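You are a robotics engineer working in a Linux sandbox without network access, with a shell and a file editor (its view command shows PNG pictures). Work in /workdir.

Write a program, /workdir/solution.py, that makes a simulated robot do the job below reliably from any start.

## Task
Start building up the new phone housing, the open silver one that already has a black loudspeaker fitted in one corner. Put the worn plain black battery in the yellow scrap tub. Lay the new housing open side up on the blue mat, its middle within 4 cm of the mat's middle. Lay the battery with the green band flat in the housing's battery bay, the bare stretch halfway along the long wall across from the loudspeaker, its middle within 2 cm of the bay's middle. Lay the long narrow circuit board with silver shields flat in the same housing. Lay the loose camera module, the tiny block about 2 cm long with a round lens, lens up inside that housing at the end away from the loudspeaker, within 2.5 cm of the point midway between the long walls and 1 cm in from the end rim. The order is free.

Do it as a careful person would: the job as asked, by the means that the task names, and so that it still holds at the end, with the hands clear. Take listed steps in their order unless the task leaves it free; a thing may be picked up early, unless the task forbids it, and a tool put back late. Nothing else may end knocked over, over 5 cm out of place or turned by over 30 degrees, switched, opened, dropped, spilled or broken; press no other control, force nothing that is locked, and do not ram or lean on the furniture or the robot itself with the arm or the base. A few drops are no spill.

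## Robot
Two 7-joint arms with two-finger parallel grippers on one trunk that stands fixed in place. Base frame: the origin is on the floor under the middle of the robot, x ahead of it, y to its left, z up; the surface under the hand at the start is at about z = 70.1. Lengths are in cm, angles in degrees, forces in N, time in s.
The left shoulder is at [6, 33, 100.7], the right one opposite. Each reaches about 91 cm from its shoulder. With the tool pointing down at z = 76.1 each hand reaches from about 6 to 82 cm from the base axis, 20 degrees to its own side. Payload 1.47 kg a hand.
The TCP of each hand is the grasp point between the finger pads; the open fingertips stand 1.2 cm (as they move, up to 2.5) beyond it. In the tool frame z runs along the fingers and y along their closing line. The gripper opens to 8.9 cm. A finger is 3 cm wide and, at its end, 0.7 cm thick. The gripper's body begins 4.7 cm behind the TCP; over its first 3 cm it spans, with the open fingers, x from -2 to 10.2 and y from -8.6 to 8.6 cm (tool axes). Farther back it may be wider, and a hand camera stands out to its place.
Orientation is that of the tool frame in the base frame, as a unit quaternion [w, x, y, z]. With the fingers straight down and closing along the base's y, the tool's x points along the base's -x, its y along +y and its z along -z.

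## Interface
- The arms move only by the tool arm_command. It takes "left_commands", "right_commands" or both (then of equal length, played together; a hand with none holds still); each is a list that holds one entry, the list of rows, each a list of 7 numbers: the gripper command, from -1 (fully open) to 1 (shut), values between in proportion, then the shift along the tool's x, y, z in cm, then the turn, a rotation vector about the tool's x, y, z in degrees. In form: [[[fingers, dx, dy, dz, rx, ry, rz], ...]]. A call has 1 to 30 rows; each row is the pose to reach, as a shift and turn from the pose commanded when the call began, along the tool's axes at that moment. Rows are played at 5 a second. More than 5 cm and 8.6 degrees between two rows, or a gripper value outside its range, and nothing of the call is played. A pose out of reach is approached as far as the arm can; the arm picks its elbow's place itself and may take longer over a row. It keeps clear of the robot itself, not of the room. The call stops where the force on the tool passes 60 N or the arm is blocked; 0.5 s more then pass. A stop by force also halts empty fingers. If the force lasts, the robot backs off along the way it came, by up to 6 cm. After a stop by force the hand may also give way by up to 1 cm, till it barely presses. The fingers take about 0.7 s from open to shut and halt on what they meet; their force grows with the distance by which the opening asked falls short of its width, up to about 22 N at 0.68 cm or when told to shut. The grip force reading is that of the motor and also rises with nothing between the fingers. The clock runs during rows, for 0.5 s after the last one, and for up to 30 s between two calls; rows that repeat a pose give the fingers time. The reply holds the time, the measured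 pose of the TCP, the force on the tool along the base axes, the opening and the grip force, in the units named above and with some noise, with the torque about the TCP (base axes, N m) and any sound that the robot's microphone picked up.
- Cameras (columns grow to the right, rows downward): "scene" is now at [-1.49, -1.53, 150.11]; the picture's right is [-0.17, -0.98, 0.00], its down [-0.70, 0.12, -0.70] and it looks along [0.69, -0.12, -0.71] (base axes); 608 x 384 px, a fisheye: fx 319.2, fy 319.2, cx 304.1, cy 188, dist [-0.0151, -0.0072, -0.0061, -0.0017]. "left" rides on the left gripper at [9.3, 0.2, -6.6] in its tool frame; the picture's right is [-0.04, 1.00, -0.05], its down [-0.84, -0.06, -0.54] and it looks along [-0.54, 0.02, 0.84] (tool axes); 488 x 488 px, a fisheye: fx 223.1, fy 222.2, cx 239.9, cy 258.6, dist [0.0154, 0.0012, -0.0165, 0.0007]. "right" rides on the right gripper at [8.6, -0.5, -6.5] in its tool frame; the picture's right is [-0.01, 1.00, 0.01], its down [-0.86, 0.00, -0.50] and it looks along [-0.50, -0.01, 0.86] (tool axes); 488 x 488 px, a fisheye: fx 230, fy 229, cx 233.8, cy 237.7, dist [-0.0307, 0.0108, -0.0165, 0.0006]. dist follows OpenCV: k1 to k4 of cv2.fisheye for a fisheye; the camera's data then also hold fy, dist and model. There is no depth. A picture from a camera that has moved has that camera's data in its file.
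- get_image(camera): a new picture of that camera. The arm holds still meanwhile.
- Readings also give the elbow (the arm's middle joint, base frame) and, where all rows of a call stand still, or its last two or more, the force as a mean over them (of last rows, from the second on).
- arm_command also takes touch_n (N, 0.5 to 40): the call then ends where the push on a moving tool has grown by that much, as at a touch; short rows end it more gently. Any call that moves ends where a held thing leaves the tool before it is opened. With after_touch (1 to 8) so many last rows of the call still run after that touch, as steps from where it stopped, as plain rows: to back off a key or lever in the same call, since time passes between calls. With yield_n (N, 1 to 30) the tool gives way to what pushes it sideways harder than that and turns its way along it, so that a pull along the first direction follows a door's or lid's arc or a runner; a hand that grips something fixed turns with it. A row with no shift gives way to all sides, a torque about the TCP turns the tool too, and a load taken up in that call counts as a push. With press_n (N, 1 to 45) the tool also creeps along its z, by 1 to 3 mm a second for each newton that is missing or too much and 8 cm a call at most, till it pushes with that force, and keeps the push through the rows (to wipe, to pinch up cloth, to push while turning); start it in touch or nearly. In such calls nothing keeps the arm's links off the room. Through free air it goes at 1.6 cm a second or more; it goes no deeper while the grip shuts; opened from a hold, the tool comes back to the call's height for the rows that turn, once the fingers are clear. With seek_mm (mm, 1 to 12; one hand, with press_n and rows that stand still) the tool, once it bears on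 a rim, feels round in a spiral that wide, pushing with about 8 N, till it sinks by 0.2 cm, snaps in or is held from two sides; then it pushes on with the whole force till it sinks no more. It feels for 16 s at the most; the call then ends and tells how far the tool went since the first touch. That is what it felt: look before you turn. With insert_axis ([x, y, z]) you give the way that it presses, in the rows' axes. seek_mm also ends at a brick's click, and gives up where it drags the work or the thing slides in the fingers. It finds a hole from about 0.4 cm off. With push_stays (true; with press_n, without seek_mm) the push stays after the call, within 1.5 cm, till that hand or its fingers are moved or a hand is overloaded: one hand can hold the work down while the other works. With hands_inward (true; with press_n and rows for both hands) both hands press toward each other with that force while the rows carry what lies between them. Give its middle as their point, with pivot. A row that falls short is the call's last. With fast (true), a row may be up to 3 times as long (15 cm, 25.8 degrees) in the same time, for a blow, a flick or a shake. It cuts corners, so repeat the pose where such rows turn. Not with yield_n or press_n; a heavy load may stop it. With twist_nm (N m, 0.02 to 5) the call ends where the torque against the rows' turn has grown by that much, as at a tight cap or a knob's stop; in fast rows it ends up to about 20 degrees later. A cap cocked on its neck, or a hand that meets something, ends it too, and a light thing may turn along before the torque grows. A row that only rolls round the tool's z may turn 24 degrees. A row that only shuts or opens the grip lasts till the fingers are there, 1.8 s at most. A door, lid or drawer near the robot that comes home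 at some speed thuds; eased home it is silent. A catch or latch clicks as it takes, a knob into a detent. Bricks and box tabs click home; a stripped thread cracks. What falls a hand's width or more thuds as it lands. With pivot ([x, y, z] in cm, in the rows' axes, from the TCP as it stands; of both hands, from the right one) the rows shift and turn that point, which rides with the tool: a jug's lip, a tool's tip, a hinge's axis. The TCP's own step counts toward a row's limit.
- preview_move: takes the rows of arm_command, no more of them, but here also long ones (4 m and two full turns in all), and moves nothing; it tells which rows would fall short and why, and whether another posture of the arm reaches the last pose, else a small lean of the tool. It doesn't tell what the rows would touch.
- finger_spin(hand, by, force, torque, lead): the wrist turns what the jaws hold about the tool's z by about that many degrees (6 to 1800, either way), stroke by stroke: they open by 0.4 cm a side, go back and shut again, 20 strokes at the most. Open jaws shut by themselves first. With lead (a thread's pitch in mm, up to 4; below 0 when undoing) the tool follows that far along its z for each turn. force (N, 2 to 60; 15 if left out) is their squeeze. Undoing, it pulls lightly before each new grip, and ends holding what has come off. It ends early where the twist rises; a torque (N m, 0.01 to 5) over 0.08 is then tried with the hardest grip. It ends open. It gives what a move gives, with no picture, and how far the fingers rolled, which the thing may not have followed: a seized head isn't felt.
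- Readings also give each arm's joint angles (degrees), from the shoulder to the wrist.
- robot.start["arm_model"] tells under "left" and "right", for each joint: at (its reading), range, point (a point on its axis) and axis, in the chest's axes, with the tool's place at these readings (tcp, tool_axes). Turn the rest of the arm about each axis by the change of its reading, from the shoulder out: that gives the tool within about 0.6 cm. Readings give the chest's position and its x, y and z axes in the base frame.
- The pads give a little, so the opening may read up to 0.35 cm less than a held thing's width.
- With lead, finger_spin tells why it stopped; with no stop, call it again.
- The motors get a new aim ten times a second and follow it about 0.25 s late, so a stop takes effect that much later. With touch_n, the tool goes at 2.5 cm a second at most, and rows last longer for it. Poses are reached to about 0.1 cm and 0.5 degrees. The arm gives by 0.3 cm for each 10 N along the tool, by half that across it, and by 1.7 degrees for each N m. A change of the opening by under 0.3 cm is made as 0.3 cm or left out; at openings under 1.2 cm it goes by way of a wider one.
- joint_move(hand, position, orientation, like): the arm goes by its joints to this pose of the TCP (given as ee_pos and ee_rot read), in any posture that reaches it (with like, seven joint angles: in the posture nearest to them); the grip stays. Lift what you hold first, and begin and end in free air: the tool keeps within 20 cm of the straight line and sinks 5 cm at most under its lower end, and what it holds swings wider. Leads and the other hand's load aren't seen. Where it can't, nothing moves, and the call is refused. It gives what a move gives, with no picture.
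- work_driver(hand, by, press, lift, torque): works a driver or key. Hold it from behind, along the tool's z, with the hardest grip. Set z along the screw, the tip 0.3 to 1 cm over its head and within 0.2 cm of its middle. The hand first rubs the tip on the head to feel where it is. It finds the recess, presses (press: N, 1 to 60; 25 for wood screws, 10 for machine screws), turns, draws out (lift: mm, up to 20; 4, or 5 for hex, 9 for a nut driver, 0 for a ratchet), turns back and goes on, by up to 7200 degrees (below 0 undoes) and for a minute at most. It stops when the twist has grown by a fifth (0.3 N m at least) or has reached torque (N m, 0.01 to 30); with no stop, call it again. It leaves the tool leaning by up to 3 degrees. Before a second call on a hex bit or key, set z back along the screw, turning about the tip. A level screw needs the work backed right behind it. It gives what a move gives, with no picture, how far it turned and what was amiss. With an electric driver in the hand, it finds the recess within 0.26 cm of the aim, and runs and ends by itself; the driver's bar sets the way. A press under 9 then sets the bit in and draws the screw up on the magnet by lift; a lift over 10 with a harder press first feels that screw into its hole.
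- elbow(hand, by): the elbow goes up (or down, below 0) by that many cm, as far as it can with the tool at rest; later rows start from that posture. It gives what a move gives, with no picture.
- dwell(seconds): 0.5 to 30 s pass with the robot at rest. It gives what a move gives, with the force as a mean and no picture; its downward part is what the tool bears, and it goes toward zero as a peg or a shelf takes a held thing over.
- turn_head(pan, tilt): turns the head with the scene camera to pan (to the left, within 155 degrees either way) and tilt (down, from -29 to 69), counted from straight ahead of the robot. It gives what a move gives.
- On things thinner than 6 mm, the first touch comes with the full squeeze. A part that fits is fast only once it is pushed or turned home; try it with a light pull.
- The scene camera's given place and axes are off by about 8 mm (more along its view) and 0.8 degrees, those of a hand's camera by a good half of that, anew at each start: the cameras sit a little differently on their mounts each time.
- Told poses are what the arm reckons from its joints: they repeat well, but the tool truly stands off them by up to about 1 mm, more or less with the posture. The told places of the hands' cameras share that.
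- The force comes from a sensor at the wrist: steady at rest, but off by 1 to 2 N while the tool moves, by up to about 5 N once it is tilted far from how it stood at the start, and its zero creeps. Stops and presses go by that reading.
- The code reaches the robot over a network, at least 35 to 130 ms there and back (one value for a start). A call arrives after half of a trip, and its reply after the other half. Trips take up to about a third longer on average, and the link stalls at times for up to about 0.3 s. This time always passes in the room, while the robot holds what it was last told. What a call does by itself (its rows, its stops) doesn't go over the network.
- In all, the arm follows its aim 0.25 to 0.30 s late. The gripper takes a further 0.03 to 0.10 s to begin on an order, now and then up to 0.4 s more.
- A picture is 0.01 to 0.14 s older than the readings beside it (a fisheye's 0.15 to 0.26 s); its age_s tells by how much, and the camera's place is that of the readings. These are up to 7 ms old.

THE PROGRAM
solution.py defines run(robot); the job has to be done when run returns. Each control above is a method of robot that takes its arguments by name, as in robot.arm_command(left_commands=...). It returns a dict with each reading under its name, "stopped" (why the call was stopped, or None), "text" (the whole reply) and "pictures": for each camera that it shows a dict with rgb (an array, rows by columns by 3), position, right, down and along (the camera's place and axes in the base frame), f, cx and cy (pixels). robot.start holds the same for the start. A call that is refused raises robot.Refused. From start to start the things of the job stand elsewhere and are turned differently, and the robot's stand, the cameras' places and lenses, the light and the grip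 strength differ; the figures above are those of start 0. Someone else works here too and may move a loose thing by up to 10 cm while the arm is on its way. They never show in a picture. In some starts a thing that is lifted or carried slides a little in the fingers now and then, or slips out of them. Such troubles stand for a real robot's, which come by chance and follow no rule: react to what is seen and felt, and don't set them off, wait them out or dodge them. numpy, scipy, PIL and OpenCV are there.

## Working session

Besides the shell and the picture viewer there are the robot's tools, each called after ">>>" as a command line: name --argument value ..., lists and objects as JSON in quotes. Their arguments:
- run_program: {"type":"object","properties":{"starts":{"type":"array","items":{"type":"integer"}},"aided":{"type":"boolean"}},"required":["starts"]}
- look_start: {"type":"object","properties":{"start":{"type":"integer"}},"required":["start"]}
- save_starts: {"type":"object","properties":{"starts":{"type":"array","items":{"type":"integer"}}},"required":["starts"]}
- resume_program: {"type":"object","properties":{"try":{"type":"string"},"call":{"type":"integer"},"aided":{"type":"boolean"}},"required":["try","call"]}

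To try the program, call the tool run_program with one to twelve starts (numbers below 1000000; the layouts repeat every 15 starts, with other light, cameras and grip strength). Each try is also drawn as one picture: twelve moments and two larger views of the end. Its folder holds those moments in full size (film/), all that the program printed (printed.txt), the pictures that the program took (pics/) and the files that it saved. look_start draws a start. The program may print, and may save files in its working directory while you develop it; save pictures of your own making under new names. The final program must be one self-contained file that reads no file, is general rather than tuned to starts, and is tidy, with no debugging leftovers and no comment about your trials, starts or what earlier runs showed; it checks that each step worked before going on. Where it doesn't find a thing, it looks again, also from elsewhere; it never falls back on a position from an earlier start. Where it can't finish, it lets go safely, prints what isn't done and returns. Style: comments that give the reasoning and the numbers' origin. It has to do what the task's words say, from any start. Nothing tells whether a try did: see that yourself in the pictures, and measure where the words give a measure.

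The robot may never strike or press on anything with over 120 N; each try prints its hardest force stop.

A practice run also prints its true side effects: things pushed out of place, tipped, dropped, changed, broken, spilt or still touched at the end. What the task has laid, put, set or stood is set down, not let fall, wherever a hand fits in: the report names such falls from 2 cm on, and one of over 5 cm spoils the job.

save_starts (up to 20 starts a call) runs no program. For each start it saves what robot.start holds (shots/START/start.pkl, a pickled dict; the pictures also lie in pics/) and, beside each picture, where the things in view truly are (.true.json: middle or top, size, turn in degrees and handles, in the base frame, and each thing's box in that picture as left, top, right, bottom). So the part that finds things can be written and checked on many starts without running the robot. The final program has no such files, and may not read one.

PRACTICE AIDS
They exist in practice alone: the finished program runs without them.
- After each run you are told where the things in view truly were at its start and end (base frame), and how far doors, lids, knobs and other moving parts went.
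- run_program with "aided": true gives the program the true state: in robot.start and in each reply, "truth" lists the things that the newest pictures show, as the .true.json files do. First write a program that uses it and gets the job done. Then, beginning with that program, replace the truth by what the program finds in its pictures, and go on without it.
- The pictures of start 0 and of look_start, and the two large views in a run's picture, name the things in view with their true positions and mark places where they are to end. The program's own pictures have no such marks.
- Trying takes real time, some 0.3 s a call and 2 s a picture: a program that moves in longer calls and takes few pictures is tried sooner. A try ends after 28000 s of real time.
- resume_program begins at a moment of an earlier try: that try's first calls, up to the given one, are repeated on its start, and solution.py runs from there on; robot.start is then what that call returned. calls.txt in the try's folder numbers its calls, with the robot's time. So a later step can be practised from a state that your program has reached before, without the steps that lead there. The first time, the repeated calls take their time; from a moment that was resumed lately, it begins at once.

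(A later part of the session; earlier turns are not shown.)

```bash
cd /workdir; cat src/30_job.py
```

```text
# ---------------------------------------------------------------------------- inside the housing

FLOOR = 0.06       # top of the housing's floor (felt)
WALL = 0.66        # top of its walls (felt)
SKIM = 1.2         # the height at which a part clears the walls even if it droops by 6 degrees
BAY = (-0.67, 1.25)       # middle of the bare stretch across from the loudspeaker
MODULE_SPOT = (6.9, 0.0)  # midway between the long walls, 1 cm in from the end rim

# Where the parts go (u, v, yaws), sharing out the play evenly. The board's strip runs from the
# loudspeaker along that wall and its head across the end. The module lies crosswise between
# that head and the battery, 1.9 cm from its spot: nearer to it, screw bosses would tilt it.
SLOTS = {MODULE: (5.0, -0.05, (90, -90)), BOARD: (2.25, -1.42, (0,)), NEW_BATTERY: (-1.0, 1.15, (0, 180))}
TIGHT_FITS = (BOARD, NEW_BATTERY)  # they end up 3 to 5 mm from a long wall

# What neither a part nor a finger may rest on (u0, u1, v0, v1).
WALLS = ((-7.9, 7.9, 3.72, 3.9), (-7.9, 7.9, -3.9, -3.72), (7.7, 7.9, -3.9, 3.9), (-7.9, -7.7, -3.9, 3.9))
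FITTINGS = ((-7.7, -6.4, -3.7, 3.7), (-7.7, -3.05, -3.7, -1.3))  # charging board and loudspeaker


def slots(part, housing):
    u, v, yaws = SLOTS[part]
    return [housing @ level(u, v, FLOOR, yaw) for yaw in yaws]


def laid_before(part):
    return list(SLOTS)[:list(SLOTS).index(part)] if part in SLOTS else []


def rectangle(pose, u0, u1, v0, v1):
    return apply(pose, [[u0, v0, 0], [u1, v0, 0], [u1, v1, 0], [u0, v1, 0]])[:, :2].astype(np.float32)


def footprint(part, pose, inset=0.0):
    return [rectangle(pose, p.u0 + inset, p.u1 - inset, p.v0 + inset, p.v1 - inset)
            for p in part.body]


def overlap(these, those):
    return any(cv2.intersectConvexConvex(a, b)[0] > 1e-3 for a in these for b in those)


def inside(points, pose, length, width):
    local = apply(np.linalg.inv(pose), points)
    return (np.abs(local[..., 0]) < length / 2) & (np.abs(local[..., 1]) < width / 2)


# --------------------------------------------------------------------------------------- job

STEPS = {WORN_BATTERY: "putting the worn battery in the scrap tub",
         HOUSING: "laying the new housing on the mat",
         MODULE: "laying the camera module in the housing",
         BOARD: "laying the circuit board in the housing",
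         NEW_BATTERY: "laying the new battery in its bay"}
MOST_TRIES = 25  # for each part; one is the rule, and a fall in an awkward place may take ten

BENCH_GUESS = 70.1    # as told, give or take about 1 cm; only to begin looking and feeling
MAT_THICKNESS = 0.25  # felt
SURE = {HOUSING: 0.5, BOARD: 0.5, MODULE: 0.72, NEW_BATTERY: 0.6, WORN_BATTERY: 0.75}
SURE_OUTLINE = 0.82

# Survey views for the left hand, mirrored for the right: the camera's place from the mat's
# middle, heading and lean. They cover the bench, and their widely differing headings and leans
# are what shows up a camera's mounting error.
SURVEY = ((0, 15, 28, -10, 25), (24, 12, 27, -10, 35), (10, 8, 22, 55, 5),
          (10, 0, 24, -80, 10), (6, 10, 22, -140, 0), (26, 0, 26, -20, 35))


class Lost(Exception):
    """A step can't be done."""


@dataclass
class Load:
    arm: Arm
    part: Part
    grip: Grip
    hold: np.ndarray    # the tool's pose in the part's frame
    origin: np.ndarray  # where the part was taken
    photo: tuple        # (view, pose) of it as the fingers closed

    @property
    def pose(self):
        return self.arm.tool @ np.linalg.inv(self.hold)


class Trouble:
    """What has been tried on a part where it lies now, and what was felt there."""

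    def __init__(self, part, pose):
        self.part, self.pose = part, pose
        self.grips, self.pushes, self.made_room = set(), [], False
        self.away = np.zeros(3)  # from what kept a finger up

    def concerns(self, part, pose):
        ends = (0, 180) if part is WORN_BATTERY else (0,)  # its two ends look the same
        return part is self.part and any(alike(pose @ level(0, 0, 0, end), self.pose) for end in ends)

    def has_pushed(self, heading, distance):
        return any(way == heading and abs(wanted - distance) < 0.25 for way, wanted in self.pushes)


class Job:
    def __init__(self, robot):
        self.robot = robot
        self.arms = [Arm(robot, "left"), Arm(robot, "right")]
        self.bench = BENCH_GUESS
        self.mat = self.mat_size = self.tub = self.tub_size = None
        self.overview = []     # the survey's views
        self.close = None      # (place, views) of the last close look, till something is touched
        self.seen = {}         # part: where it was last seen or let go
        self.tries = dict.fromkeys(STEPS, 0)
        self.trouble = None
        self.load = None

    # ........................................................................ getting about

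    @property
    def clear_height(self):
        """Empty fingers travel over the tub, the tallest thing among the parts."""
        return self.bench + TUB_HEIGHT + 2.2

    @property
    def housing(self):
        """The housing once it lies on the mat, whose felt height is surer than a seen one."""
        return self.grounded(self.seen[HOUSING])

    def grounded(self, pose):
        return level(*pose[:2, 3], self.mat[2, 3], yaw_of(pose))

    def nearest_arm(self, place):
        return min(self.arms, key=lambda arm: np.linalg.norm(place_of(place) - arm.shoulder))

    def park(self, arm):
        if apart(arm.tool, arm.rest) > 2:
            arm.rise(self.clear_height)
            arm.move(arm.rest)

    def travel(self, arm, tool, opening):
        """Brings an empty hand to a pose, or over it if it lies low."""
        for other in self.arms:
            if other is not arm:
                self.park(other)
        arm.rise(self.clear_height)
        if apart(arm.tool, tool) > 12:
            arm.lift_elbow()
        arm.asked = opening
        arm.move(raised(tool, max(0, self.clear_height - tip_height(tool, opening))))

    # .............................................................................. looking

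    def prepare(self):
        for arm in self.arms:
            arm.draw_back()
        for arm in self.arms:
            arm.unfold()
        for scene in self.look_about():
            found = find_mat([scene], BENCH_GUESS)
            if found:
                break
        else:
            raise Setback("the blue mat isn't to be seen")
        self.mat, *self.mat_size = found
        self.feel_mat(scene)
        for shift in (0, 4, -4):
            self.survey(shift)
            mounts = calibrate(self.overview, self.mat @ level(9, 0))
            if mounts:
                break
        else:
            raise Setback("the hand cameras' pictures don't agree")
        for arm in self.arms:
            arm.mount = mounts[arm.side]
        self.mat, *self.mat_size = find_mat(self.overview, self.mat[2, 3]) or (self.mat, *self.mat_size)

    def feel_mat(self, scene):
        spot = self.free_places(self.clutter([scene]), 8, 8)[0]
        arm = self.nearest_arm(spot)
        tool = spot @ holding(Grip(0, 0, 0, 2), 0, 0)
        self.travel(arm, raised(tool, 8), 2)
        if arm.feel(raised(tool, 1.5), beyond=3.5) < -3.3:
            raise Setback("the mat isn't to be felt")
        self.mat[2, 3] = tip_height(arm.tool, arm.opening)
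        self.bench = self.mat[2, 3] - MAT_THICKNESS

    def survey(self, shift):
        self.overview = []
        for arm in self.arms:
            for x, y, z, heading, lean in SURVEY:
                eye = apply(self.mat, [x + shift, (y + shift) * arm.outward, z])
                tool = arm.viewpoint(eye, self.clear_height, heading * arm.outward, lean)
                self.overview.append(self.look_from(arm, tool))

    def look_from(self, arm, tool):
        with suppress(Shortfall):  # a picture from nearby serves as well
            self.travel(arm, tool, WIDEST)
        return arm.picture()

    def look_about(self):
        """The head camera's views of the bench, past the resting hands."""
        for pan, tilt in ((0, 52), (25, 58), (-25, 58)):
            for arm in self.arms:
                self.park(arm)
            self.robot.turn_head(pan=pan, tilt=tilt)
            self.robot.dwell(seconds=0.5)
            yield View("scene", self.robot.get_image(camera="scene")["pictures"]["scene"])

    def look_down(self, place, height, beyond=0.0, aside=0.0):
        arm = self.nearest_arm(place)
        eye = place_of(place) + turn(arm.radial(place) * UP) @ [beyond, aside, height]
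        return self.look_from(arm, arm.viewpoint(eye, self.clear_height))

    def look_closely(self, place, tolerance=6, aside=0.0):
        """Three views from 17 cm up and 7 cm apart, which also tell height and tilt. They form
        a triangle, since an edge that runs along the step between two views shows no depth."""
        if self.close is None or apart(self.close[0], place) > tolerance:
            views, arm = [self.look_down(place, 17, 2.5, aside)], self.nearest_arm(place)
            first, axes = arm.tool, turn(arm.radial(place) * UP)
            matward = np.copysign(7, (place_of(self.mat) - place_of(place)) @ axes[:, 1])
            for step in ([-3.5, matward, 0], [-7, 0, 0]):
                views.append(self.look_from(arm, level(*(axes @ step)) @ first))
            self.close = place, views
        return self.close[1]

    def on_mat(self, points, inset=0.0):
        return inside(points, self.mat, *(size - 2 * inset for size in self.mat_size))

    def clutter(self, views):
        """Points on and round the mat that aren't bare mat."""
        points = apply(self.mat, Sheet(self.mat_size[0] + 30, self.mat_size[1] + 30, 0.25).points)
        taken = (colour_share(is_blue, views, points) < 0.5).astype(np.uint8)
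        return points[cv2.morphologyEx(taken, cv2.MORPH_OPEN, np.ones((2, 2), np.uint8)) > 0]

    def free_places(self, clutter, length, width, yaws=(0,), reach=20):
        """Poses on the mat with the least clutter in a box of this size, middlemost first."""
        steps = np.linspace(-reach, reach, 21 if reach > 5 else 5)
        places = [self.mat @ level(x, y, 0, yaw) for x, y in sorted(product(steps, steps), key=np.linalg.norm)
                  for yaw in yaws if np.hypot(x, y) <= reach]
        near = clutter[self.on_mat(clutter, -2)]
        counts = [inside(near, place, length, width).sum() if self.on_mat(place_of(place)) else np.inf
                  for place in places]
        return [place for place, count in zip(places, counts) if count <= min(counts) + 2]

    def candidates(self, part, views, centre, length, width, spacing=4):
        """Poses worth a closer look. A part may lie up to 3 cm up, on the tool case's lid."""
        for height in (3, 0, 1.5) if centre[2, 3] > self.bench + 1.5 else (0, 3, 1.5):
            plane = level(*centre[:2, 3], self.mat[2, 3] + height)
            found = search(part, views, plane, length, width, 200 if part is MODULE else 60)
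            if part is HOUSING:  # once filled, it is known by its outline and its loudspeaker alone
                score, pose = search(part.outline, views, plane, length, width, 1)[0]
                found += [(score, pose @ level(0, 0, 0, flip)) for flip in (0, 180) if score > SURE_OUTLINE]
            chosen = []
            for score, pose in sorted(found, key=by_score, reverse=True):
                if (score > 0.7 * SURE[part] and all(apart(pose, other) > spacing for other in chosen)
                        and has_marks(part, views, pose)):
                    chosen.append(pose)
            yield from chosen[:4]

    def leads(self, part):
        """Places to look for a part: where it was, round that, then all over the bench."""
        everywhere = self.mat @ level(14, -4, 3 * (part is HOUSING)), 66, 84
        if part in self.seen:
            last = self.seen[part]
            yield last
            yield from islice(self.candidates(part, [self.look_down(last, 25)], last, 32, 32), 2)
            yield last
        else:
            yield from islice(self.candidates(part, self.overview, *everywhere), 3)
        self.survey(3)
        yield from islice(self.candidates(part, self.overview, *everywhere), 4)
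        for x, y in product((12, 28, -4), (0, 16, -16)):  # from close by, patch by patch
            yield self.mat @ level(x, y)

    def refine(self, part, views, guess):
        """(by how much the likeness is more than enough, pose), if the part shows near the guess."""
        for look, sure in ((part.outline, SURE_OUTLINE), (part, SURE[part])):
            # Among close neighbours a free height lets each view settle on another's edge.
            score, pose = max((fit(look, views, levelled(guess), freedom) for freedom in (LYING, LEVEL)), key=by_score)
            if part is not MODULE and score > 0.7 * sure:
                tilted_score, tilted = fit(look, views, pose, FREE)
                if tilted_score > score and tilt_of(tilted) > 4.5:  # less is lost in the noise
                    score, pose = tilted_score, tilted
            if score > sure and has_marks(part, views, pose) and pose[2, 3] > self.bench - 0.6:
                return score - sure, pose
            # A part that has fallen across the housing hides some of its rim, or its loudspeaker.
            if part is HOUSING and part in self.seen and score > 0.65 and alike(pose, self.seen[part]):
                return score - 0.65, pose
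        return None

    def measure(self, part, lead, aside=0.0):
        """The part's pose from a close look at a place, or None if it isn't near there."""
        views = self.look_closely(lead, aside=aside)
        margin, pose = unmoved = self.refine(part, views, lead) or (0, None)
        if margin > 0.12 and apart(pose, lead) < 0.6:
            return pose
        matches = (self.refine(part, views, guess) for guess in self.candidates(part, views, lead, 20, 20, 1))
        return max(unmoved, next(filter(None, matches), unmoved), key=by_score)[1]

    def locate(self, part):
        for lead, aside in zip(self.leads(part), cycle((0, 4, -4))):  # from aside the glare is another
            pose = self.measure(part, lead, aside)
            if pose is not None and apart(pose, self.close[0]) > 6:
                pose = self.measure(part, pose, aside)
            if pose is not None:
                self.seen[part] = pose
                return pose
            self.close = None
        raise Lost(f"{part.name} isn't to be found")

    def tub_leads(self):
        if self.tub is not None:
            yield self.tub
        for scene in self.look_about():
            for pose, _, _ in find_tubs([scene], level(65, 0, self.bench), 130, slack=7)[:2]:
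                yield pose

    def locate_tub(self):
        for lead in self.tub_leads():
            for _ in range(3):
                found = find_tubs(self.look_closely(lead, 1.5), lead, 40, slack=3)
                if not found:
                    break
                if apart(found[0][0], lead) < 1.5:  # else look again: from aside it seems too wide
< truncated lines 325-463 >
...o.
        look = replace(load.part, photo=load.photo)
        score, pose = max((fit(look, [view], start, freedom) for start in starts), key=by_score)
        slid, swung = apart(pose, load.pose), tilt_of(within(load.pose, pose))
        if score > 0.7 and (slid > 0.2 or swung > 3) and slid < 2 and swung < 15:  # more is a false match
            load.hold = within(pose, load.arm.tool)

    def tub_is_there(self, view):
        """Whether the tub under the load is still where it was measured."""
        shown = (view.clear > 0) & ~silhouette(view, self.load.pose, 10.6, 4.8, 0.4)
        expected = silhouette(view, self.tub, *self.tub_size, TUB_HEIGHT) & shown
        floor = silhouette(view, self.tub, *self.tub_size, 0)  # glare can bleach it
        near = silhouette(view, self.tub, *np.add(self.tub_size, 4), TUB_HEIGHT)
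        yellow = is_yellow(view.rgb) & shown & near
        return (yellow & expected & ~floor).sum() > 0.55 * ((yellow | expected) & ~floor).sum()

    def housing_shift(self, view):
        """How the housing has moved since it was measured: a finger beside its wall can nudge it."""
        before = self.housing
        score, now = fit(HOUSING.outline, [view], before, LYING)
        if score > 0.6 and apart(now, before) < 0.3:  # one slanted view tells no finer
            return np.eye(4)
        if score < SURE_OUTLINE:
            raise Setback(f"{HOUSING.name} has moved")
        self.seen[HOUSING] = now
        return now @ np.linalg.inv(before)

    def lower(self, goal, gap, beyond=0.3):
        """Lowers the load till it or a finger bears, and lets go if that is within `gap` of `goal`."""
        load = self.load
        short = load.arm.feel(goal @ load.hold, beyond)
        self.check_load()
        if short > gap:
            raise Setback(f"something is in the way of {load.part.name}")
        load.arm.set_opening(load.grip.width + 0.5)
        self.load = None
        if self.tub is not None and inside(place_of(goal), self.tub, *self.tub_size):
            load.arm.set_opening(load.grip.width - 1)  # opened, the knuckles may wedge and lift the tub
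        load.arm.rise(self.clear_height)

    def put_back(self):
        """Lays a load that can't be delivered where it was taken: that place is known to be free."""
        load = self.load
        self.carry(load.origin, self.carrying_height(load.pose, load.origin))
        self.lower(load.origin, np.inf)

    def approach(self, goal):
        """Where a load is brought down low. A long part that slips onto a wall from high up may
        turn over, so it comes down beside the housing and crosses the wall just above it."""
        load = self.load
        if load.part not in TIGHT_FITS:
            return goal
        now, end = (within(self.housing, pose)[1, 3] for pose in (load.pose, goal))
        beside = np.copysign((HOUSING.width + load.part.width) / 2 + 1.5, now)
        return level(*(self.housing[:3, 1] * (beside - end))) @ goal if abs(now) > abs(beside) else goal

    def deliver(self, goal, height):
        """The last stretch: near the goal, a look at the load and at its place, and down."""
        load, near = self.load, self.approach(goal)
        self.carry(near, height)
        low = height if load.part is WORN_BATTERY else min(height, goal[2, 3] + SKIM)
        if height > low + 0.3 and load.arm.feel(raised(near, SKIM) @ load.hold) > 0.3:
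            low = load.pose[2, 3] + 0.5
        view = load.arm.picture()
        self.check_load()
        if load.part in TIGHT_FITS:
            self.look_at_load(view)
        if load.part in SLOTS:
            goal = self.housing_shift(view) @ goal
        elif load.part is WORN_BATTERY and not self.tub_is_there(view):
            raise Setback("the tub has moved")
        self.carry(goal, low)
        if load.part is WORN_BATTERY:
            # The knuckles, 4 cm up the fingers, would jam in the rim if they went to the floor.
            self.lower(raised(goal, 1.0), 2.0, beyond=0)
        elif load.part in TIGHT_FITS:
            # Beside a wall there is no room for a finger; going lower it would wedge the wall aside.
            self.lower(raised(goal, WALL + 0.08), 0.5, beyond=0)
        else:
            self.lower(goal, 0.8)

    def push(self, part, pose, heading, distance):
        """Pushes a part along itself (heading 0 or 180) or across with the back of one finger,
        the hand rolled to hold up the other. Stroke by stroke the finger feels its way down off
        whatever it first stands on. The housing is towed by its wall, with shut fingers inside it."""
        grip = part.grips[0]
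        half = (grip.width if heading % 180 else part.length) / 2
        opening, roll, edge, gap = (0, 0, half, 2.2) if part is HOUSING else (3.5, 10, -half, 0.25)
        track = levelled(pose @ level(0, grip.v, 0, heading) @ level(edge - gap, 0))
        finger = frame([-FINGER / 2, 0, 0], turn([0, roll, 0]))
        plan = self.plan(track @ finger, [track @ level(gap + distance, 0) @ finger],
                         [Grip(-(opening + FINGER) / 2, 0, 90, opening)])
        if plan is None:
            raise Setback(f"{part.name} is out of reach")
        arm, _, hold, _ = plan
        self.travel(arm, track @ finger @ hold, opening)
        self.close, self.seen[part] = None, level(*track[:3, 0] * distance) @ pose
        walls = [rectangle(self.housing, *wall) for wall in WALLS if part in SLOTS]
        marks, height = np.linspace(0, gap + distance, int((gap + distance) / 0.7) + 2), 0
        for begin, end in zip(marks, marks[1:]):
            here, ahead = (track @ level(mark, 0) @ finger @ hold for mark in (begin, end))
            lowest = height - 0.5
            if overlap([rectangle(track, begin - FINGER / 2, marks[-1], -1.5, 1.5)], walls):
                lowest = max(lowest, self.mat[2, 3] + WALL + 0.17 - track[2, 3])
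            if arm.tool[2, 3] > here[2, 3] + lowest + 0.15:
                arm.feel(raised(here, lowest))
                height = arm.tool[2, 3] - here[2, 3]
            if arm.feel(raised(ahead, height)) > 0.3:  # pushing harder would drag the mat along
                raise Setback(f"{part.name} has caught on something")
        arm.rise(self.clear_height)

    def pushes(self, part, pose, slot):
        """The four pushes as (heading, distance wanted), best first: toward the part's slot if
        it is in the housing, else away from what hinders the fingers, or into reach."""
        if part is HOUSING:
            way = step_toward(place_of(self.mat) - place_of(pose), 3)
        elif self.in_housing(part):
            way = place_of(slot) - place_of(pose)
        elif not self.has_room(part, pose, part.grips[0]):
            way = step_toward(place_of(pose) - place_of(self.housing), 2)
        elif self.trouble.away.any():
            way = step_toward(self.trouble.away, 2)
        else:
            way = step_toward(self.nearest_arm(pose).shoulder - place_of(pose), 4)
        return sorted(((heading, way @ (pose @ level(0, 0, 0, heading))[:3, 0]) for heading in (90, -90, 0, 180)),
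                      key=lambda push: -push[1])

    def goals(self, part, pose):
        """The poses in which a part may be let go, best first."""
        if part is WORN_BATTERY:  # a far tub that stands crosswise is only reached with the hand rolled
            return [self.tub @ frame(2.8 * UP, turn([roll, 0, 0])) @ level(0, 0, 0.04 * abs(roll) - 2.65, yaw)
                    for roll in (0, 6, -6, 12, -12, 20, -20) for yaw in (0, 180)]
        if part is HOUSING:
            # Along the mat, both hands reach it whichever way a part points. Its bay faces the
            # parts beyond the mat, so the battery needn't pass over the board.
            return self.free_places(self.mat_clutter(part, pose), 17, 11, (-90, -75, -105), reach=2)
        return slots(part, self.housing)

    def lane_is_bare(self, part, pose, goal):
        clutter, way = self.mat_clutter(part, pose), place_of(goal) - place_of(pose)
        in_lane = inside(clutter, level(*(place_of(pose) + way / 2), bearing(way)), np.linalg.norm(way) + 2, 5)
        return np.sum(in_lane & ~inside(clutter, self.housing, 17.5, 9.5)) < 8

    def stage(self, part, pose, grips, goals):
        """Lays a part on the mat, where another grip or the other hand can take it on."""
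        places = self.free_places(self.mat_clutter(part, pose), part.length + 2, part.width + 5, range(0, 360, 45))
        places = [place for place in places[:80] if self.plan(place, goals, part.grips[:1])]
        if not places:
            raise Lost(f"the place for {part.name} is out of reach")
        plan = self.plan(pose, places, grips)
        if plan is None:
            self.trouble.grips.update(grips)
            raise Setback(f"{part.name} lies too far out to be gripped")
        *taking, place = plan
        self.pick(part, pose, *taking)
        self.carry(place, self.carrying_height(place, pose))
        self.lower(place, 1.0)

    def bring(self, part, pose):
        """One move toward getting a part to its place: a grip with room for the fingers, else
        making that room, else a push that helps, else a grip that has to squeeze in, else any push."""
        if not (self.trouble and self.trouble.concerns(part, pose)):
            self.trouble = Trouble(part, pose)
        trouble, goals = self.trouble, self.goals(part, pose)
        pushes = [push for push in self.pushes(part, pose, goals[0]) if not trouble.has_pushed(*push)]
        untried = [grip for grip in part.grips if grip not in trouble.grips]
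        roomy = [grip for grip in untried if self.has_room(part, pose, grip)]
        if not (roomy or trouble.made_room) and self.hems_in(part, pose):
            trouble.grips, trouble.made_room = set(), True
            away = -np.copysign(1.4, within(self.housing, pose)[1, 3])  # it was laid with 1.6 cm to spare
            self.lift(HOUSING, self.housing, HOUSING.grips, [self.housing @ level(0, away)])
        elif roomy or (untried and all(distance < 0.25 for _, distance in pushes)):
            # A seen tilt may be 4 degrees off, so each new grip slants the hand differently.
            self.lift(part, levelled(pose, by=(4, 0, 8)[-len(untried)]), roomy or untried, goals)
        elif pushes:
            heading, distance = pushes[0]
            trouble.pushes.append(pushes[0])
            skew = min((yaw_of(within(pose, goal)) for goal in goals), key=abs)
            if self.in_housing(part) and abs(skew) < 10:  # the flat finger squares it with its slot
                pose = pose @ level(0, 0, 0, skew)
            self.push(part, pose, heading, np.clip(distance, 0.4 if self.in_housing(part) else 2, 4))
        else:
            self.trouble = None
            raise Setback(f"{part.name} doesn't budge")

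    def lift(self, part, pose, grips, goals):
        plan = self.plan(pose, goals, grips)
        if plan is None:
            return self.stage(part, pose, grips, goals)
        *taking, goal = plan
        height = self.carrying_height(goal, pose)
        if self.in_housing(part):
            height = max(pose[2, 3], goal[2, 3]) + SKIM + 0.09 * tilt_of(pose)  # an end is 5 cm out
        elif part is HOUSING and apart(pose, goal) < 5 and pose[2, 3] < goal[2, 3] + 0.3:
            height = goal[2, 3] + 0.7  # a longer fall would jolt what lies in it
        elif part is MODULE and self.lane_is_bare(part, pose, goal):
            height = goal[2, 3] + SKIM  # from higher up it might tumble over if it slips
        self.pick(part, pose, *taking)
        return self.deliver(goal, height)

    def mat_clutter(self, part, pose):
        clutter = self.clutter([self.look_down(self.mat, 30)])
        return clutter[~inside(clutter, pose, part.length + 1.5, part.width + 1.5)]

    # ............................................................................ the whole

    def settle(self, part):
        """Moves a part till it is seen lying right."""
        while self.tries[part] < MOST_TRIES:
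            try:
                if part is WORN_BATTERY:
                    self.locate_tub()
                elif part in SLOTS and self.trouble and self.trouble.made_room:
                    self.locate(HOUSING)  # it stays aside till the part beside it is in
                elif part in SLOTS:
                    self.settle(HOUSING)
                pose = self.locate(part)
                if self.tries[part] and self.resettle_earlier(part):
                    continue
                if self.lies_right(part, pose):
                    return
                self.bring(part, pose)
            except (Setback, self.robot.Refused) as setback:
                print(f"Trying again: {setback}")
                self.close = None
                self.free_hands()
            self.tries[part] += 1
        raise Lost(f"{part.name} wouldn't come to lie right")

    def resettle_earlier(self, part):
        """Puts right what a part has jolted as it fell or slid. Gives whether anything was moved."""
        before = dict(self.tries)
        for other in filter(self.seen.__contains__, laid_before(part)):
            pose = self.measure(other, self.seen[other])
            if pose is None:
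                continue
            self.seen[other] = pose
            pinned = overlap(footprint(part, self.seen[part], inset=0.3), footprint(other, pose))
            if not pinned or any(alike(self.seen[part], slot) for slot in slots(part, self.housing)):
                with suppress(Lost):
                    self.settle(other)
        return self.tries != before

    def free_hands(self):
        with suppress(Setback, self.robot.Refused):
            if self.load:
                self.put_back()
        with suppress(Setback, self.robot.Refused):
            if self.load:  # it can't go back either: set it down where it is
                self.lower(self.seen[self.load.part], np.inf, beyond=0.6)


def run(robot):
    job = Job(robot)
    undone = dict.fromkeys(STEPS, "not begun")
    try:
        job.prepare()
        # A step can disturb an earlier one, so all are gone through till none needs a move.
        before = None
        while job.tries != before:
            before = dict(job.tries)
            for part in STEPS:
                try:
                    job.settle(part)
                    undone.pop(part, None)
                except Lost as why:
                    undone[part] = why
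    except (Setback, robot.Refused) as why:
        print(f"Stopping: {why}")
    finally:
        with suppress(Setback, robot.Refused):
            job.free_hands()
        for arm in job.arms:
            with suppress(Setback, robot.Refused):
                job.park(arm)
    for part, why in undone.items():
        print(f"Not done: {STEPS[part]} ({why})")
    if not undone:
        print("Done: all five parts were seen in their places.")
```

```bash
cd /workdir; cat src/12_things.py src/20_arms.py; ls runs/027_start170 | head -50; cat dev/tr.py dev/res.py
```

```text
def is_blue(rgb):
    red, green, blue = np.moveaxis(rgb, -1, 0)
    return (red < 0.58 * blue) & (green > red + 10) & (blue > 0.9 * green) & (blue > 35)


def is_yellow(rgb):
    red, green, blue = np.moveaxis(rgb, -1, 0)
    return (blue < 0.5 * red) & (green > blue + 0.22 * red) & (green < red) & (red > 40)


def greenness(rgb):
    return (rgb[1] - max(rgb[0], 0.8 * rgb[2])) / (rgb[1] + 30)


def goldness(view, pose, u, v):
    """How golden the most golden sixth of a square of 1 cm is."""
    rgb = view.sample(apply(pose @ level(u, v), Sheet(1, 1, 0.08, 0.2).points))[0]
    red, green, blue = np.moveaxis(rgb, -1, 0)
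    return np.percentile((np.minimum(red, 1.3 * green) - blue) / (rgb.max(axis=2) + 30), 84)


def saturation(rgb):
    return np.ptp(rgb) / (rgb.max() + 30)


def colour_at(view, pose, u, v, length, width, height):
    points = apply(pose @ level(u, v), Sheet(length, width, min(length, width) / 6, height).points)
    return np.median(view.sample(points)[0], axis=(0, 1))


def plainest(views, pose):
    """The views in the order of how near and how nearly from above they show a place."""
    points = apply(pose, Sheet(4, 4, 2).points)
    return sorted(views, key=lambda view: -np.mean(view.sample(points)[1] * view.steepness(points)) ** 3
                  / np.linalg.norm(place_of(view.pose) - place_of(pose)))


def shows_lens(view, pose):
    """Whether there is silver all round a dark lens, and a colourless cable."""
    angle, radius = np.meshgrid(np.arange(8) * np.pi / 4, np.linspace(0.1, 0.45, 8))
    rings = np.dstack([radius * np.cos(angle) - 0.46, radius * np.sin(angle), 0 * angle + 0.45])
    rgb = view.sample(apply(pose, rings))[0]
    lens, block = np.median(rgb[:3].mean(axis=2)), rgb[4:].min(axis=2).max(axis=0)
    cable = colour_at(view, pose, 0.5, 0, 0.4, 0.3, 0.15)
    return block.min() > 1.15 * lens + 10 and saturation(cable) < 0.35


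def has_marks(part, views, pose):
    """Tells a part by its colours from other things with like edges."""
    views = plainest(views, pose)[:2]
    view = views[0]
    if part is MODULE:
        return any(shows_lens(view, pose) for view in views)
    if part is HOUSING:  # a black loudspeaker round a grey cover: the old housing has none
        def contrast(sign):
            one, cover, other = (colour_at(view, pose, sign * u, sign * -2.7, 0.7, 0.7, 0.4).mean()
                                 for u in (-6.9, -5.45, -4.0))
            return cover / (max(one, other) + 9)
        return contrast(1) > max(1.15, contrast(-1))
    if part is BOARD:  # gold connectors beside colourless shields; glare can bleach one or the other
        gold = [[goldness(view, pose, u, v) - max(abs(goldness(view, pose, shield, -0.87)) for shield in (-3.6, 2.2))
                 for u, v in ((-4.7, -0.87), (3.4, -0.87), (4.0, 0.8))] for view in views]
        return np.max(gold, axis=0).mean() > 0.07
    # A battery is black (grey levels of 45 to 85); the worn one has no green, even just beyond its ends.
    black = [colour_at(view, pose, u, 0, 1.5, 3.4, 0.35) for u in (-3.5, -1, 1.5)]
    stripes = [3.5] if part is NEW_BATTERY else np.linspace(-5.5, 5.5, 12)
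    green = max(greenness(colour_at(view, pose, u, 0, 0.5, 3.6, 0.35)) for u in stripes) - greenness(black[1])
    return (all(rgb.mean() < 125 and saturation(rgb) < 0.3 for rgb in black)
            and (green > 0.1) == (part is NEW_BATTERY))


def outlines(mask):
    return cv2.findContours(mask.astype(np.uint8), cv2.RETR_EXTERNAL, cv2.CHAIN_APPROX_NONE)[0]


def filled(mask):
    closed = cv2.morphologyEx(mask.astype(np.uint8), cv2.MORPH_CLOSE, square(2))
    return cv2.drawContours(closed, outlines(closed), -1, 1, cv2.FILLED)


def boxes(mask, sheet, centre, radius):
    """Pose (u along it), length and width of each blob in a mask, largest first, without
    appendages thinner than twice `radius`."""
    disc = cv2.getStructuringElement(cv2.MORPH_ELLIPSE, square(radius / sheet.cell).shape)
    solid = cv2.morphologyEx(filled(mask), cv2.MORPH_OPEN, disc)
    for outline in sorted(outlines(solid), key=cv2.contourArea, reverse=True):
        (column, row), size, yaw = cv2.minAreaRect(outline)
        pose = centre @ level(sheet.u[0] + column * sheet.cell, sheet.v[0] + row * sheet.cell, 0,
                              yaw + 90 * (size[1] > size[0]))
        yield pose, max(size) * sheet.cell, min(size) * sheet.cell


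def colour_share(test, views, points):
    """For each point, the share of the views that see it in which it has a colour."""
    hits, total = 0, 1e-6
    for view in views:
        rgb, clear = view.sample(points)
        weight = clear * view.steepness(points) ** 4
        hits, total = hits + weight * test(cv2.blur(rgb, (3, 3))), total + weight
    return hits / total


def find_mat(views, height):
    """The mat's pose (x away from the robot, y along it), its depth and its length, or None."""
    sheet, centre = Sheet(80, 120, 0.25), level(55, 0, height)
    blue = colour_share(is_blue, views, apply(centre, sheet.points)) > 0.4
    for pose, length, depth in boxes(blue, sheet, centre, 1.5):
        if length * depth > 700:  # about half of the mat's 45 x 30 cm
            return level(*place_of(pose), wrap(2 * (yaw_of(pose) - 90)) / 2), depth, length
    return None


TUB_HEIGHT = 4.5  # give or take 0.3


def find_tubs(views, centre, span, slack=0):
    """Pose, length and width of what is yellow and about 14 x 8.5 cm. On the plane of the rim
    all views agree on its outline; from one side only, it looks up to `slack` larger."""
    sheet = Sheet(span, span, span / 300, TUB_HEIGHT)
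    yellow = colour_share(lambda rgb: filled(is_yellow(rgb)), views, apply(centre, sheet.points)) > 0.9
    return [box for box in boxes(yellow, sheet, centre, 2.6)  # printed suns and brass tools are thinner
            if 11 < box[1] < 17 + slack and 6.5 < box[2] < 11 + slack]


def silhouette(view, pose, length, width, height):
    """The pixels that a box covers."""
    corners = product(np.linspace(-0.5, 0.5, 7) * length, np.linspace(-0.5, 0.5, 5) * width, (0, height))
    hull = cv2.convexHull(view.pixels(apply(pose, list(corners))).round().astype(np.int32))
    return cv2.fillConvexPoly(np.zeros(view.grey.shape, np.uint8), hull, 1) > 0


# ------------------------------------------------------------------------------- calibration

def match_spot(spot, window):
    """Offset (cells) of a small picture from the middle of a larger one, if it is unmistakable."""
    likeness = cv2.matchTemplate(window, spot, cv2.TM_CCOEFF_NORMED)
    _, best, _, (x, y) = cv2.minMaxLoc(likeness)
    reach = len(likeness) // 2
    if best < 0.85 or max(abs(x - reach), abs(y - reach)) == reach:
        return None
    n = likeness[y - 1:y + 2, x - 1:x + 2].copy()
    skew = (n[0, 0] + n[2, 2] - n[0, 2] - n[2, 0]) / 4
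    bend = np.array([[n[1, 0] + n[1, 2] - 2 * best, skew], [skew, n[0, 1] + n[2, 1] - 2 * best]])
    likeness[max(y - 4, 0):y + 5, max(x - 4, 0):x + 5] = 0
    if np.linalg.eigvalsh(bend).max() > -0.012 or likeness.max() > best - 0.06:
        return None  # a mere line, or a repeating pattern
    return [x - reach, y - reach] - np.linalg.solve(bend, [n[1, 2] - n[1, 0], n[2, 1] - n[0, 1]]) / 2


def track_corners(views, centre):
    """Rays to corners on the bench that show in three views or more: corners x views x 3,
    zero where a view doesn't show a corner."""
    sheet = Sheet(56, 70, 0.1)
    points = apply(centre, sheet.points)
    half, reach = 11, 31  # cells: spots of 2.3 cm, sought up to 2 cm off
    tops = []
    for view in views:
        rgb, clear = view.sample(points)
        usable = (clear * view.steepness(points) > 0.62).astype(np.uint8)
        tops.append((cv2.GaussianBlur(rgb, (0, 0), 0.8), cv2.erode(usable, square(half + 1))))
    unused = np.zeros(points.shape[:2], np.uint8)
    unused[reach:-reach, reach:-reach] = 1
    tracks = []
    for top, usable in tops:
        corners = cv2.goodFeaturesToTrack(top.mean(axis=2), 150, 0.004, 14, mask=usable & unused, blockSize=9)
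        for x, y in [] if corners is None else corners.reshape(-1, 2).astype(int).tolist():
            spot = top[y - half:y + half + 1, x - half:x + half + 1]
            rays = np.zeros((len(views), 3))
            for ray, view, (other, shown) in zip(rays, views, tops):
                window = other[y - reach:y + reach + 1, x - reach:x + reach + 1]
                offset = match_spot(spot, window) if shown[y, x] else None
                if offset is not None:
                    ray[:] = view.rays(view.pixels(points[y, x] + centre[:3, :2] @ offset * sheet.cell))
            if rays.any(axis=1).sum() >= 3:
                tracks.append(rays)
                cv2.circle(unused, (x, y), 10, 0, -1)
    return np.array(tracks)


def calibrate(views, centre):
    """Each hand camera's mounting error (some 5 mm and half a degree), by making the rays to
    each corner on the bench meet. None if they can't be made to."""
    rays = track_corners(views, centre)
    if len(rays) < 30:
        return None
    shown = rays.any(axis=2)
    cameras = sorted({view.camera for view in views})
    noise = 0.04  # of a ray's miss, and of where the arm truly stood for a view
    spread = np.r_[np.full(6 * len(cameras), 0.45), np.full(3 * len(views), noise)]

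    def mounts(x):
        return dict(zip(cameras, x[:6 * len(cameras)].reshape(-1, 6)))

    def meet(x, weight):
        """By how much each ray misses the point that is nearest to all rays of its corner."""
        for view in views:
            view.mount(mounts(x)[view.camera])
        poses = np.array([view.pose for view in views])
        eyes = poses[:, :3, 3] + x[6 * len(cameras):].reshape(-1, 3)
        along = np.einsum("jab,kjb->kja", poses[:, :3, :3], rays)
        across = np.eye(3) - along[..., None] * along[..., None, :]
        weighed = across * weight[..., None, None]
        points = np.linalg.solve(weighed.sum(axis=1) + 1e-9 * np.eye(3),
                                 np.einsum("kjab,jb->ka", weighed, eyes)[..., None])[..., 0]
        return np.einsum("kjab,kjb->kja", across, points[:, None] - eyes)

    def residuals(x, weight):
        misses = meet(x, weight) * np.sqrt(weight)[..., None]
        return np.r_[misses[shown].ravel() / noise, x / spread]

    x, weight = np.zeros(len(spread)), shown.astype(float)
    for tolerance in (0.4, 0.15, 0.06, noise):  # false matches lose their weight step by step
        weight = shown / (1 + (meet(x, weight) ** 2).sum(axis=2) / tolerance ** 2) ** 2
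        x = least_squares(residuals, x, args=(weight,), method="lm", max_nfev=4 * (len(x) + 1)).x
    misses = np.linalg.norm(meet(x, weight), axis=2)[shown]
    return mounts(x) if np.median(misses) < 2 * noise else None


# -------------------------------------------------------------------------------------- arms

class Setback(Exception):
    """Something went wrong that a fresh look and another try may put right."""


class Shortfall(Setback):
    """A hand couldn't quite reach a pose."""


WIDEST = 8.9
FINGER = 0.7  # thickness at the tip
POINT_DOWN = np.diag([1.0, -1.0, -1.0])
CAMERA = np.array([9.0, 0.0, -6.6])  # roughly, in the tool frame; only for choosing viewpoints


def aimed(heading, lean=0.0):
    """Fingers down and the camera toward `heading`; `lean` swings the fingertips that way."""
    return turn(heading * UP) @ POINT_DOWN @ turn([0, lean, 0])


def raised(pose, by):
    return level(0, 0, by) @ pose


def tip_height(tool, opening):
    return apply(tool, [[x, 0, fingertip(opening)] for x in (-1.5, 1.5)])[:, 2].min()


def holding(grip, flip, lean):
    """The tool's pose in a part's frame, with the fingertips level with its underside.
    A leaning finger meets a thin part only with its lowest corner, so the more it leans,
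    the nearer to the gripping point that corner is put."""
    rotation = aimed(0, lean)
    corner = np.array([-np.interp(lean, [0, 10, 30], [1.5, 0.6, 0.15]), 0, 0])
    tool = frame(corner - rotation @ [-1.5, 0, fingertip(grip.width)], rotation)
    return level(grip.u, grip.v, 0, grip.yaw + flip) @ tool


class Arm:
    def __init__(self, robot, side):
        self.robot, self.side, self.reading = robot, side, robot.start
        self.outward = 1 if side == "left" else -1
        self.shoulder = np.array(robot.start["chest position"]) + [6, 33 * self.outward, 0]
        # Out of the other arm's way and of the head camera's view of the bench.
        self.rest = frame([32, 38 * self.outward, 103], aimed(0))
        self.asked, self.held = self.opening, 0.0  # the opening asked for, and the load's width
        self.mount, self.cast = np.zeros(6), None  # of its camera

    @property
    def tool(self):
        w, x, y, z = self.reading[f"{self.side}_ee_rot"]
        return frame(self.reading[f"{self.side}_ee_pos"], Rotation.from_quat([x, y, z, w]).as_matrix())

    @property
    def opening(self):
        return self.reading[f"{self.side}_opening"]

    @property
    def moment(self):
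        return np.array(self.reading[f"{self.side}_moment"])

    @property
    def lost_hold(self):
        return self.opening < self.held - 0.4

    def radial(self, pose):
        return bearing(place_of(pose) - self.shoulder)

    def coordinates(self, tool):
        """Place, lean (two numbers) and heading. The last joint can't pass the heading at
        which the camera faces the shoulder, so that is where the heading wraps."""
        upright = tool[:3, :3] @ POINT_DOWN
        _, _, z, w = Rotation.from_matrix(upright).as_quat()
        heading = self.radial(tool) + wrap(2 * bearing([w, z]) - self.radial(tool))
        lean = Rotation.from_matrix(turn(-heading * UP) @ upright).as_rotvec(degrees=True)
        return np.r_[place_of(tool), lean[:2], heading]

    def strain(self, tool):
        """How awkward a pose is, infinite if out of reach. The wrist lies 24.7 cm behind the
        TCP and 7.6 cm aside, and at most 65 cm from the shoulder (from the arm's model)."""
        reach = apply(tool, [0, 0, -24.7]) - self.shoulder
        along = reach @ tool[:3, 2]
        stretch = np.hypot(along, np.linalg.norm(reach - along * tool[:3, 2]) - 7.6)
        twist = abs(wrap(yaw_of(tool) - self.radial(tool)))
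        return stretch / 20 + twist / 40 if 22 < stretch < 64 and twist < 150 else np.inf

    def command(self, rows, **options):
        fingers = float(np.clip(1 - 2 * self.asked / WIDEST, -1, 1))
        rows = [[fingers, *map(float, row)] for row in rows]
        self.reading = self.robot.arm_command(**{f"{self.side}_commands": [rows]}, **options)
        return self.reading["stopped"]

    def follow(self, goal, shares, **options):
        """Goes by these shares of the way to `goal`, one a row. Gives why it stopped, if it did."""
        begin, end = self.coordinates(self.tool), self.coordinates(goal)
        path = [frame(c[:3], turn(c[5] * UP) @ turn([c[3], c[4], 0]) @ POINT_DOWN)
                for c in begin + np.outer(shares, end - begin)]
        for first in range(0, len(path), 30):
            steps = [within(self.tool, pose) for pose in path[first:first + 30]]
            stopped = self.command([[*place_of(step), *Rotation.from_matrix(step[:3, :3]).as_rotvec(degrees=True)]
                                    for step in steps], **options)
            if stopped:
                return stopped
        return None

    def move(self, goal, stride=4.0):
        for _ in range(3):
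            way = self.coordinates(goal) - self.coordinates(self.tool)
            rows = int(max(np.linalg.norm(way[:3]) / stride, np.linalg.norm(way[3:]) / 7)) + 1
            stopped = self.follow(goal, np.arange(1, rows + 1) / rows)
            # Fingers that come off the ground can be taken for a lost load; the opening tells.
            if "left the tool" not in str(stopped) or self.lost_hold:
                break
        if stopped:
            raise Setback(stopped)
        if apart(self.tool, goal) > 1:
            raise Shortfall(f"the {self.side} hand fell short")

    def feel(self, goal, beyond=0.0):
        """Goes straight to `goal`, and `beyond` it, or to the first touch; the last 8 mm go
        slowly, as a stop takes effect late. Gives how far short of `goal` it ended."""
        way = place_of(goal) - place_of(self.tool)
        way /= np.linalg.norm(way)
        end = level(*(way * beyond)) @ goal
        slow = np.arange(0, 0.8 + beyond, 0.12)
        for _ in range(4):  # 3 N is little over the sensor's noise: a true touch repeats
            begin = place_of(self.tool)
            length = max((place_of(end) - begin) @ way, 0.01)
            to_go = np.r_[slow, np.arange(slow[-1] + 0.4, length, 0.4)][::-1]
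            stopped = self.follow(end, 1 - to_go[to_go < length] / length, touch_n=3)
            short = (place_of(goal) - place_of(self.tool)) @ way
            if not stopped or (place_of(self.tool) - begin) @ way < 0.1:
                break
        return short

    def set_opening(self, width):
        self.asked, self.held = width, 0.0
        self.command([[0] * 6] * 2)

    def squeeze(self, width):
        """Shuts on a thing of this width, and gives whether it is held. Asking for 0.7 cm less
        gives the full squeeze. Small steps keep a finger that rides up on an edge from striking
        hard, and a thin thing that has been missed from being turned on edge."""
        for step in np.arange(width - 0.8, self.opening - 0.3, 0.38)[::-1]:
            self.set_opening(step)
            if self.opening < width - 0.3:
                break
        if -0.3 < self.opening - width < 0.08 + 0.01 * width:  # any wider, a neighbour is pinched with it
            self.held = width
        return self.held > 0

    def rise(self, floor):
        """Straight up till the fingertips are at least at the height `floor`."""
        lack = floor - tip_height(self.tool, self.opening)
        if lack > 0.3:
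            self.move(raised(self.tool, lack), stride=1.5)

    def swing_to(self, tool):
        x, y, z, w = Rotation.from_matrix(tool[:3, :3]).as_quat().tolist()
        self.reading = self.robot.joint_move(hand=self.side, position=place_of(tool).tolist(),
                                             orientation=[w, x, y, z], like=[0, -20, 0, 125, 0, 75, 0])

    def unfold(self):
        """Into the posture that all later moves begin from: elbow up, camera outward. If the upper
        arm has to swing through upright for that, it may need the hand farther out on the way."""
        for detour in ([], [12], [18]):
            with suppress(self.robot.Refused):
                for ahead in detour:
                    self.swing_to(level(ahead, -14 * self.outward) @ self.rest)
                return self.swing_to(self.rest)
        return self.move(self.rest)

    def draw_back(self):
        """From the start pose toward the own shoulder, without turning the tool."""
        shift = apply(np.linalg.inv(self.tool), [38, 26 * self.outward, 103])
        rows = min(int(np.linalg.norm(shift) / 3) + 1, 30)
        self.command([[*(shift * row / rows), 0, 0, 0] for row in range(1, rows + 1)])

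    def lift_elbow(self):
        """Left to itself the elbow sinks outward, toward whatever stands beside the work."""
        elbow = self.reading[f"{self.side}_elbow"] - self.shoulder
        if elbow @ turn(self.radial(self.tool) * UP)[:, 1] * self.outward > 6:
            self.reading = self.robot.elbow(hand=self.side, by=20)

    def viewpoint(self, eye, floor, heading=None, lean=12):
        """A tool pose with the camera as near to `eye` as reach and the fingertips allow."""
        eye = np.array(eye, float)
        radial = bearing(eye - self.shoulder)
        for _ in range(40):
            rotation = aimed(radial if heading is None else heading, lean)
            tool = frame(eye - rotation @ CAMERA, rotation)
            tool = raised(tool, max(0, floor - tip_height(tool, WIDEST)))
            if np.isfinite(self.strain(tool)):
                return tool
            too_far = np.linalg.norm(eye - self.shoulder) > 55
            if too_far and lean < 35:
                lean += 4
            else:
                eye += turn(radial * UP) @ [-1.5 if too_far else 1.5, 0, 0]
        raise Setback("no viewpoint is within reach")

    def picture(self):
        self.reading = self.robot.dwell(seconds=0.5)  # pictures are up to 0.26 s old
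        view = View(self.side, self.robot.get_image(camera=self.side)["pictures"][self.side], self.cast)
        self.cast = view.cast  # kept from the first picture: close-ups show too little of the bench
        view.mount(self.mount)
        view.hide_gripper(self.tool, self.opening)
        return view
calls.txt
film
film.png
log.txt
mounts.pkl
p000_scene.pkl
p001_left.pkl
p002_left.pkl
p003_left.pkl
p004_left.pkl
p005_left.pkl
p006_left.pkl
p007_right.pkl
p008_right.pkl
p009_right.pkl
p010_right.pkl
p011_right.pkl
p012_right.pkl
p013_scene.pkl
p014_right.pkl
p015_right.pkl
p016_right.pkl
p017_right.pkl
p018_right.pkl
p019_right.pkl
p020_right.pkl
p021_right.pkl
p022_right.pkl
p023_right.pkl
p024_right.pkl
p025_right.pkl
p026_right.pkl
p027_right.pkl
p028_right.pkl
p029_left.pkl
p030_left.pkl
p031_left.pkl
p032_left.pkl
p033_left.pkl
p034_left.pkl
p035_left.pkl
p036_left.pkl
p037_left.pkl
p038_left.pkl
p039_left.pkl
p040_left.pkl
p041_left.pkl
p042_left.pkl
p043_left.pkl
p044_left.pkl
# tr.py run from to : compact trace of tries
import sys,re
L=open(f'/workdir/runs/{sys.argv[1]}/log.txt').read().split('\n'); a,b=map(int,sys.argv[2:4]); o=''; last=''
for l in L:
    m=re.match(r'\s*(\d+) +\S+ +(.*)',l)
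    if not m or not a<=int(m[1])<=b: continue
    s=m[2].replace(' t0.0','').replace('new ','').replace('circuit ','').replace('camera ','')
    if s.startswith('. arm'): last=re.search(r' o (\S+)',s)[1]
    elif s.startswith('= lies_right') and 'local' in s: print('\n'+m[1],s[13:].replace('local ','').replace('True','T').replace('False','F').replace('true ',''),end=' ')
    elif s.startswith('= locate') and ('worn' in s or len(sys.argv)>4): print('\n'+m[1],re.sub(r'\(.*s\)','',s[9:]),end=' ')
    elif s.startswith('> pick'): print(s.split()[2][:4],re.search(r'G\([^,]*',s)[0]+')',re.findall(r' t[\d.]+>',s) or '',end=' ')
    elif s.startswith('> push'): print('push',s.split()[2][:4],s.split('>')[-1],end=' ')
    elif s.startswith('= feel'): print('f'+s.split('->')[1].split()[0],end=' ')
    elif s.startswith('!'): print(s[:40],end=' ')
    elif s.startswith('PRINT'): print('o'+last,s.replace('PRINT','').replace('Trying again: ','').replace('the ','')[:24],end='|')
print()
# res.py run-glob : final verdict from the last recorded truth of aided runs
from rec import *
for d in sorted(glob.glob('/workdir/runs/'+sys.argv[1])):
    T=pickle.load(open(sorted(glob.glob(d+'/p[0-9]*.pkl'))[-1],'rb'))['truth']; H=tpose(T['new phone housing']); s=os.path.basename(d)
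    s+=' h %.1f t%d'%(np.hypot(*(H[:2,3]-T['blue silicone mat']['centre'][:2])),T['new phone housing']['tilt'])
    s+=' | w %.1f t%d'%(np.hypot(*(np.array(T['worn phone battery']['centre'][:2])-T['scrap tub']['top'][:2])),T['worn phone battery']['tilt'])
    for k in ('camera module','logic board','new phone battery'):
        L=S.within(H,tpose(T[k])); s+=' | %s %s y%.0f t%d'%(k[0],L[:3,3],S.yaw_of(L),T[k]['tilt'])
    print(s)
```

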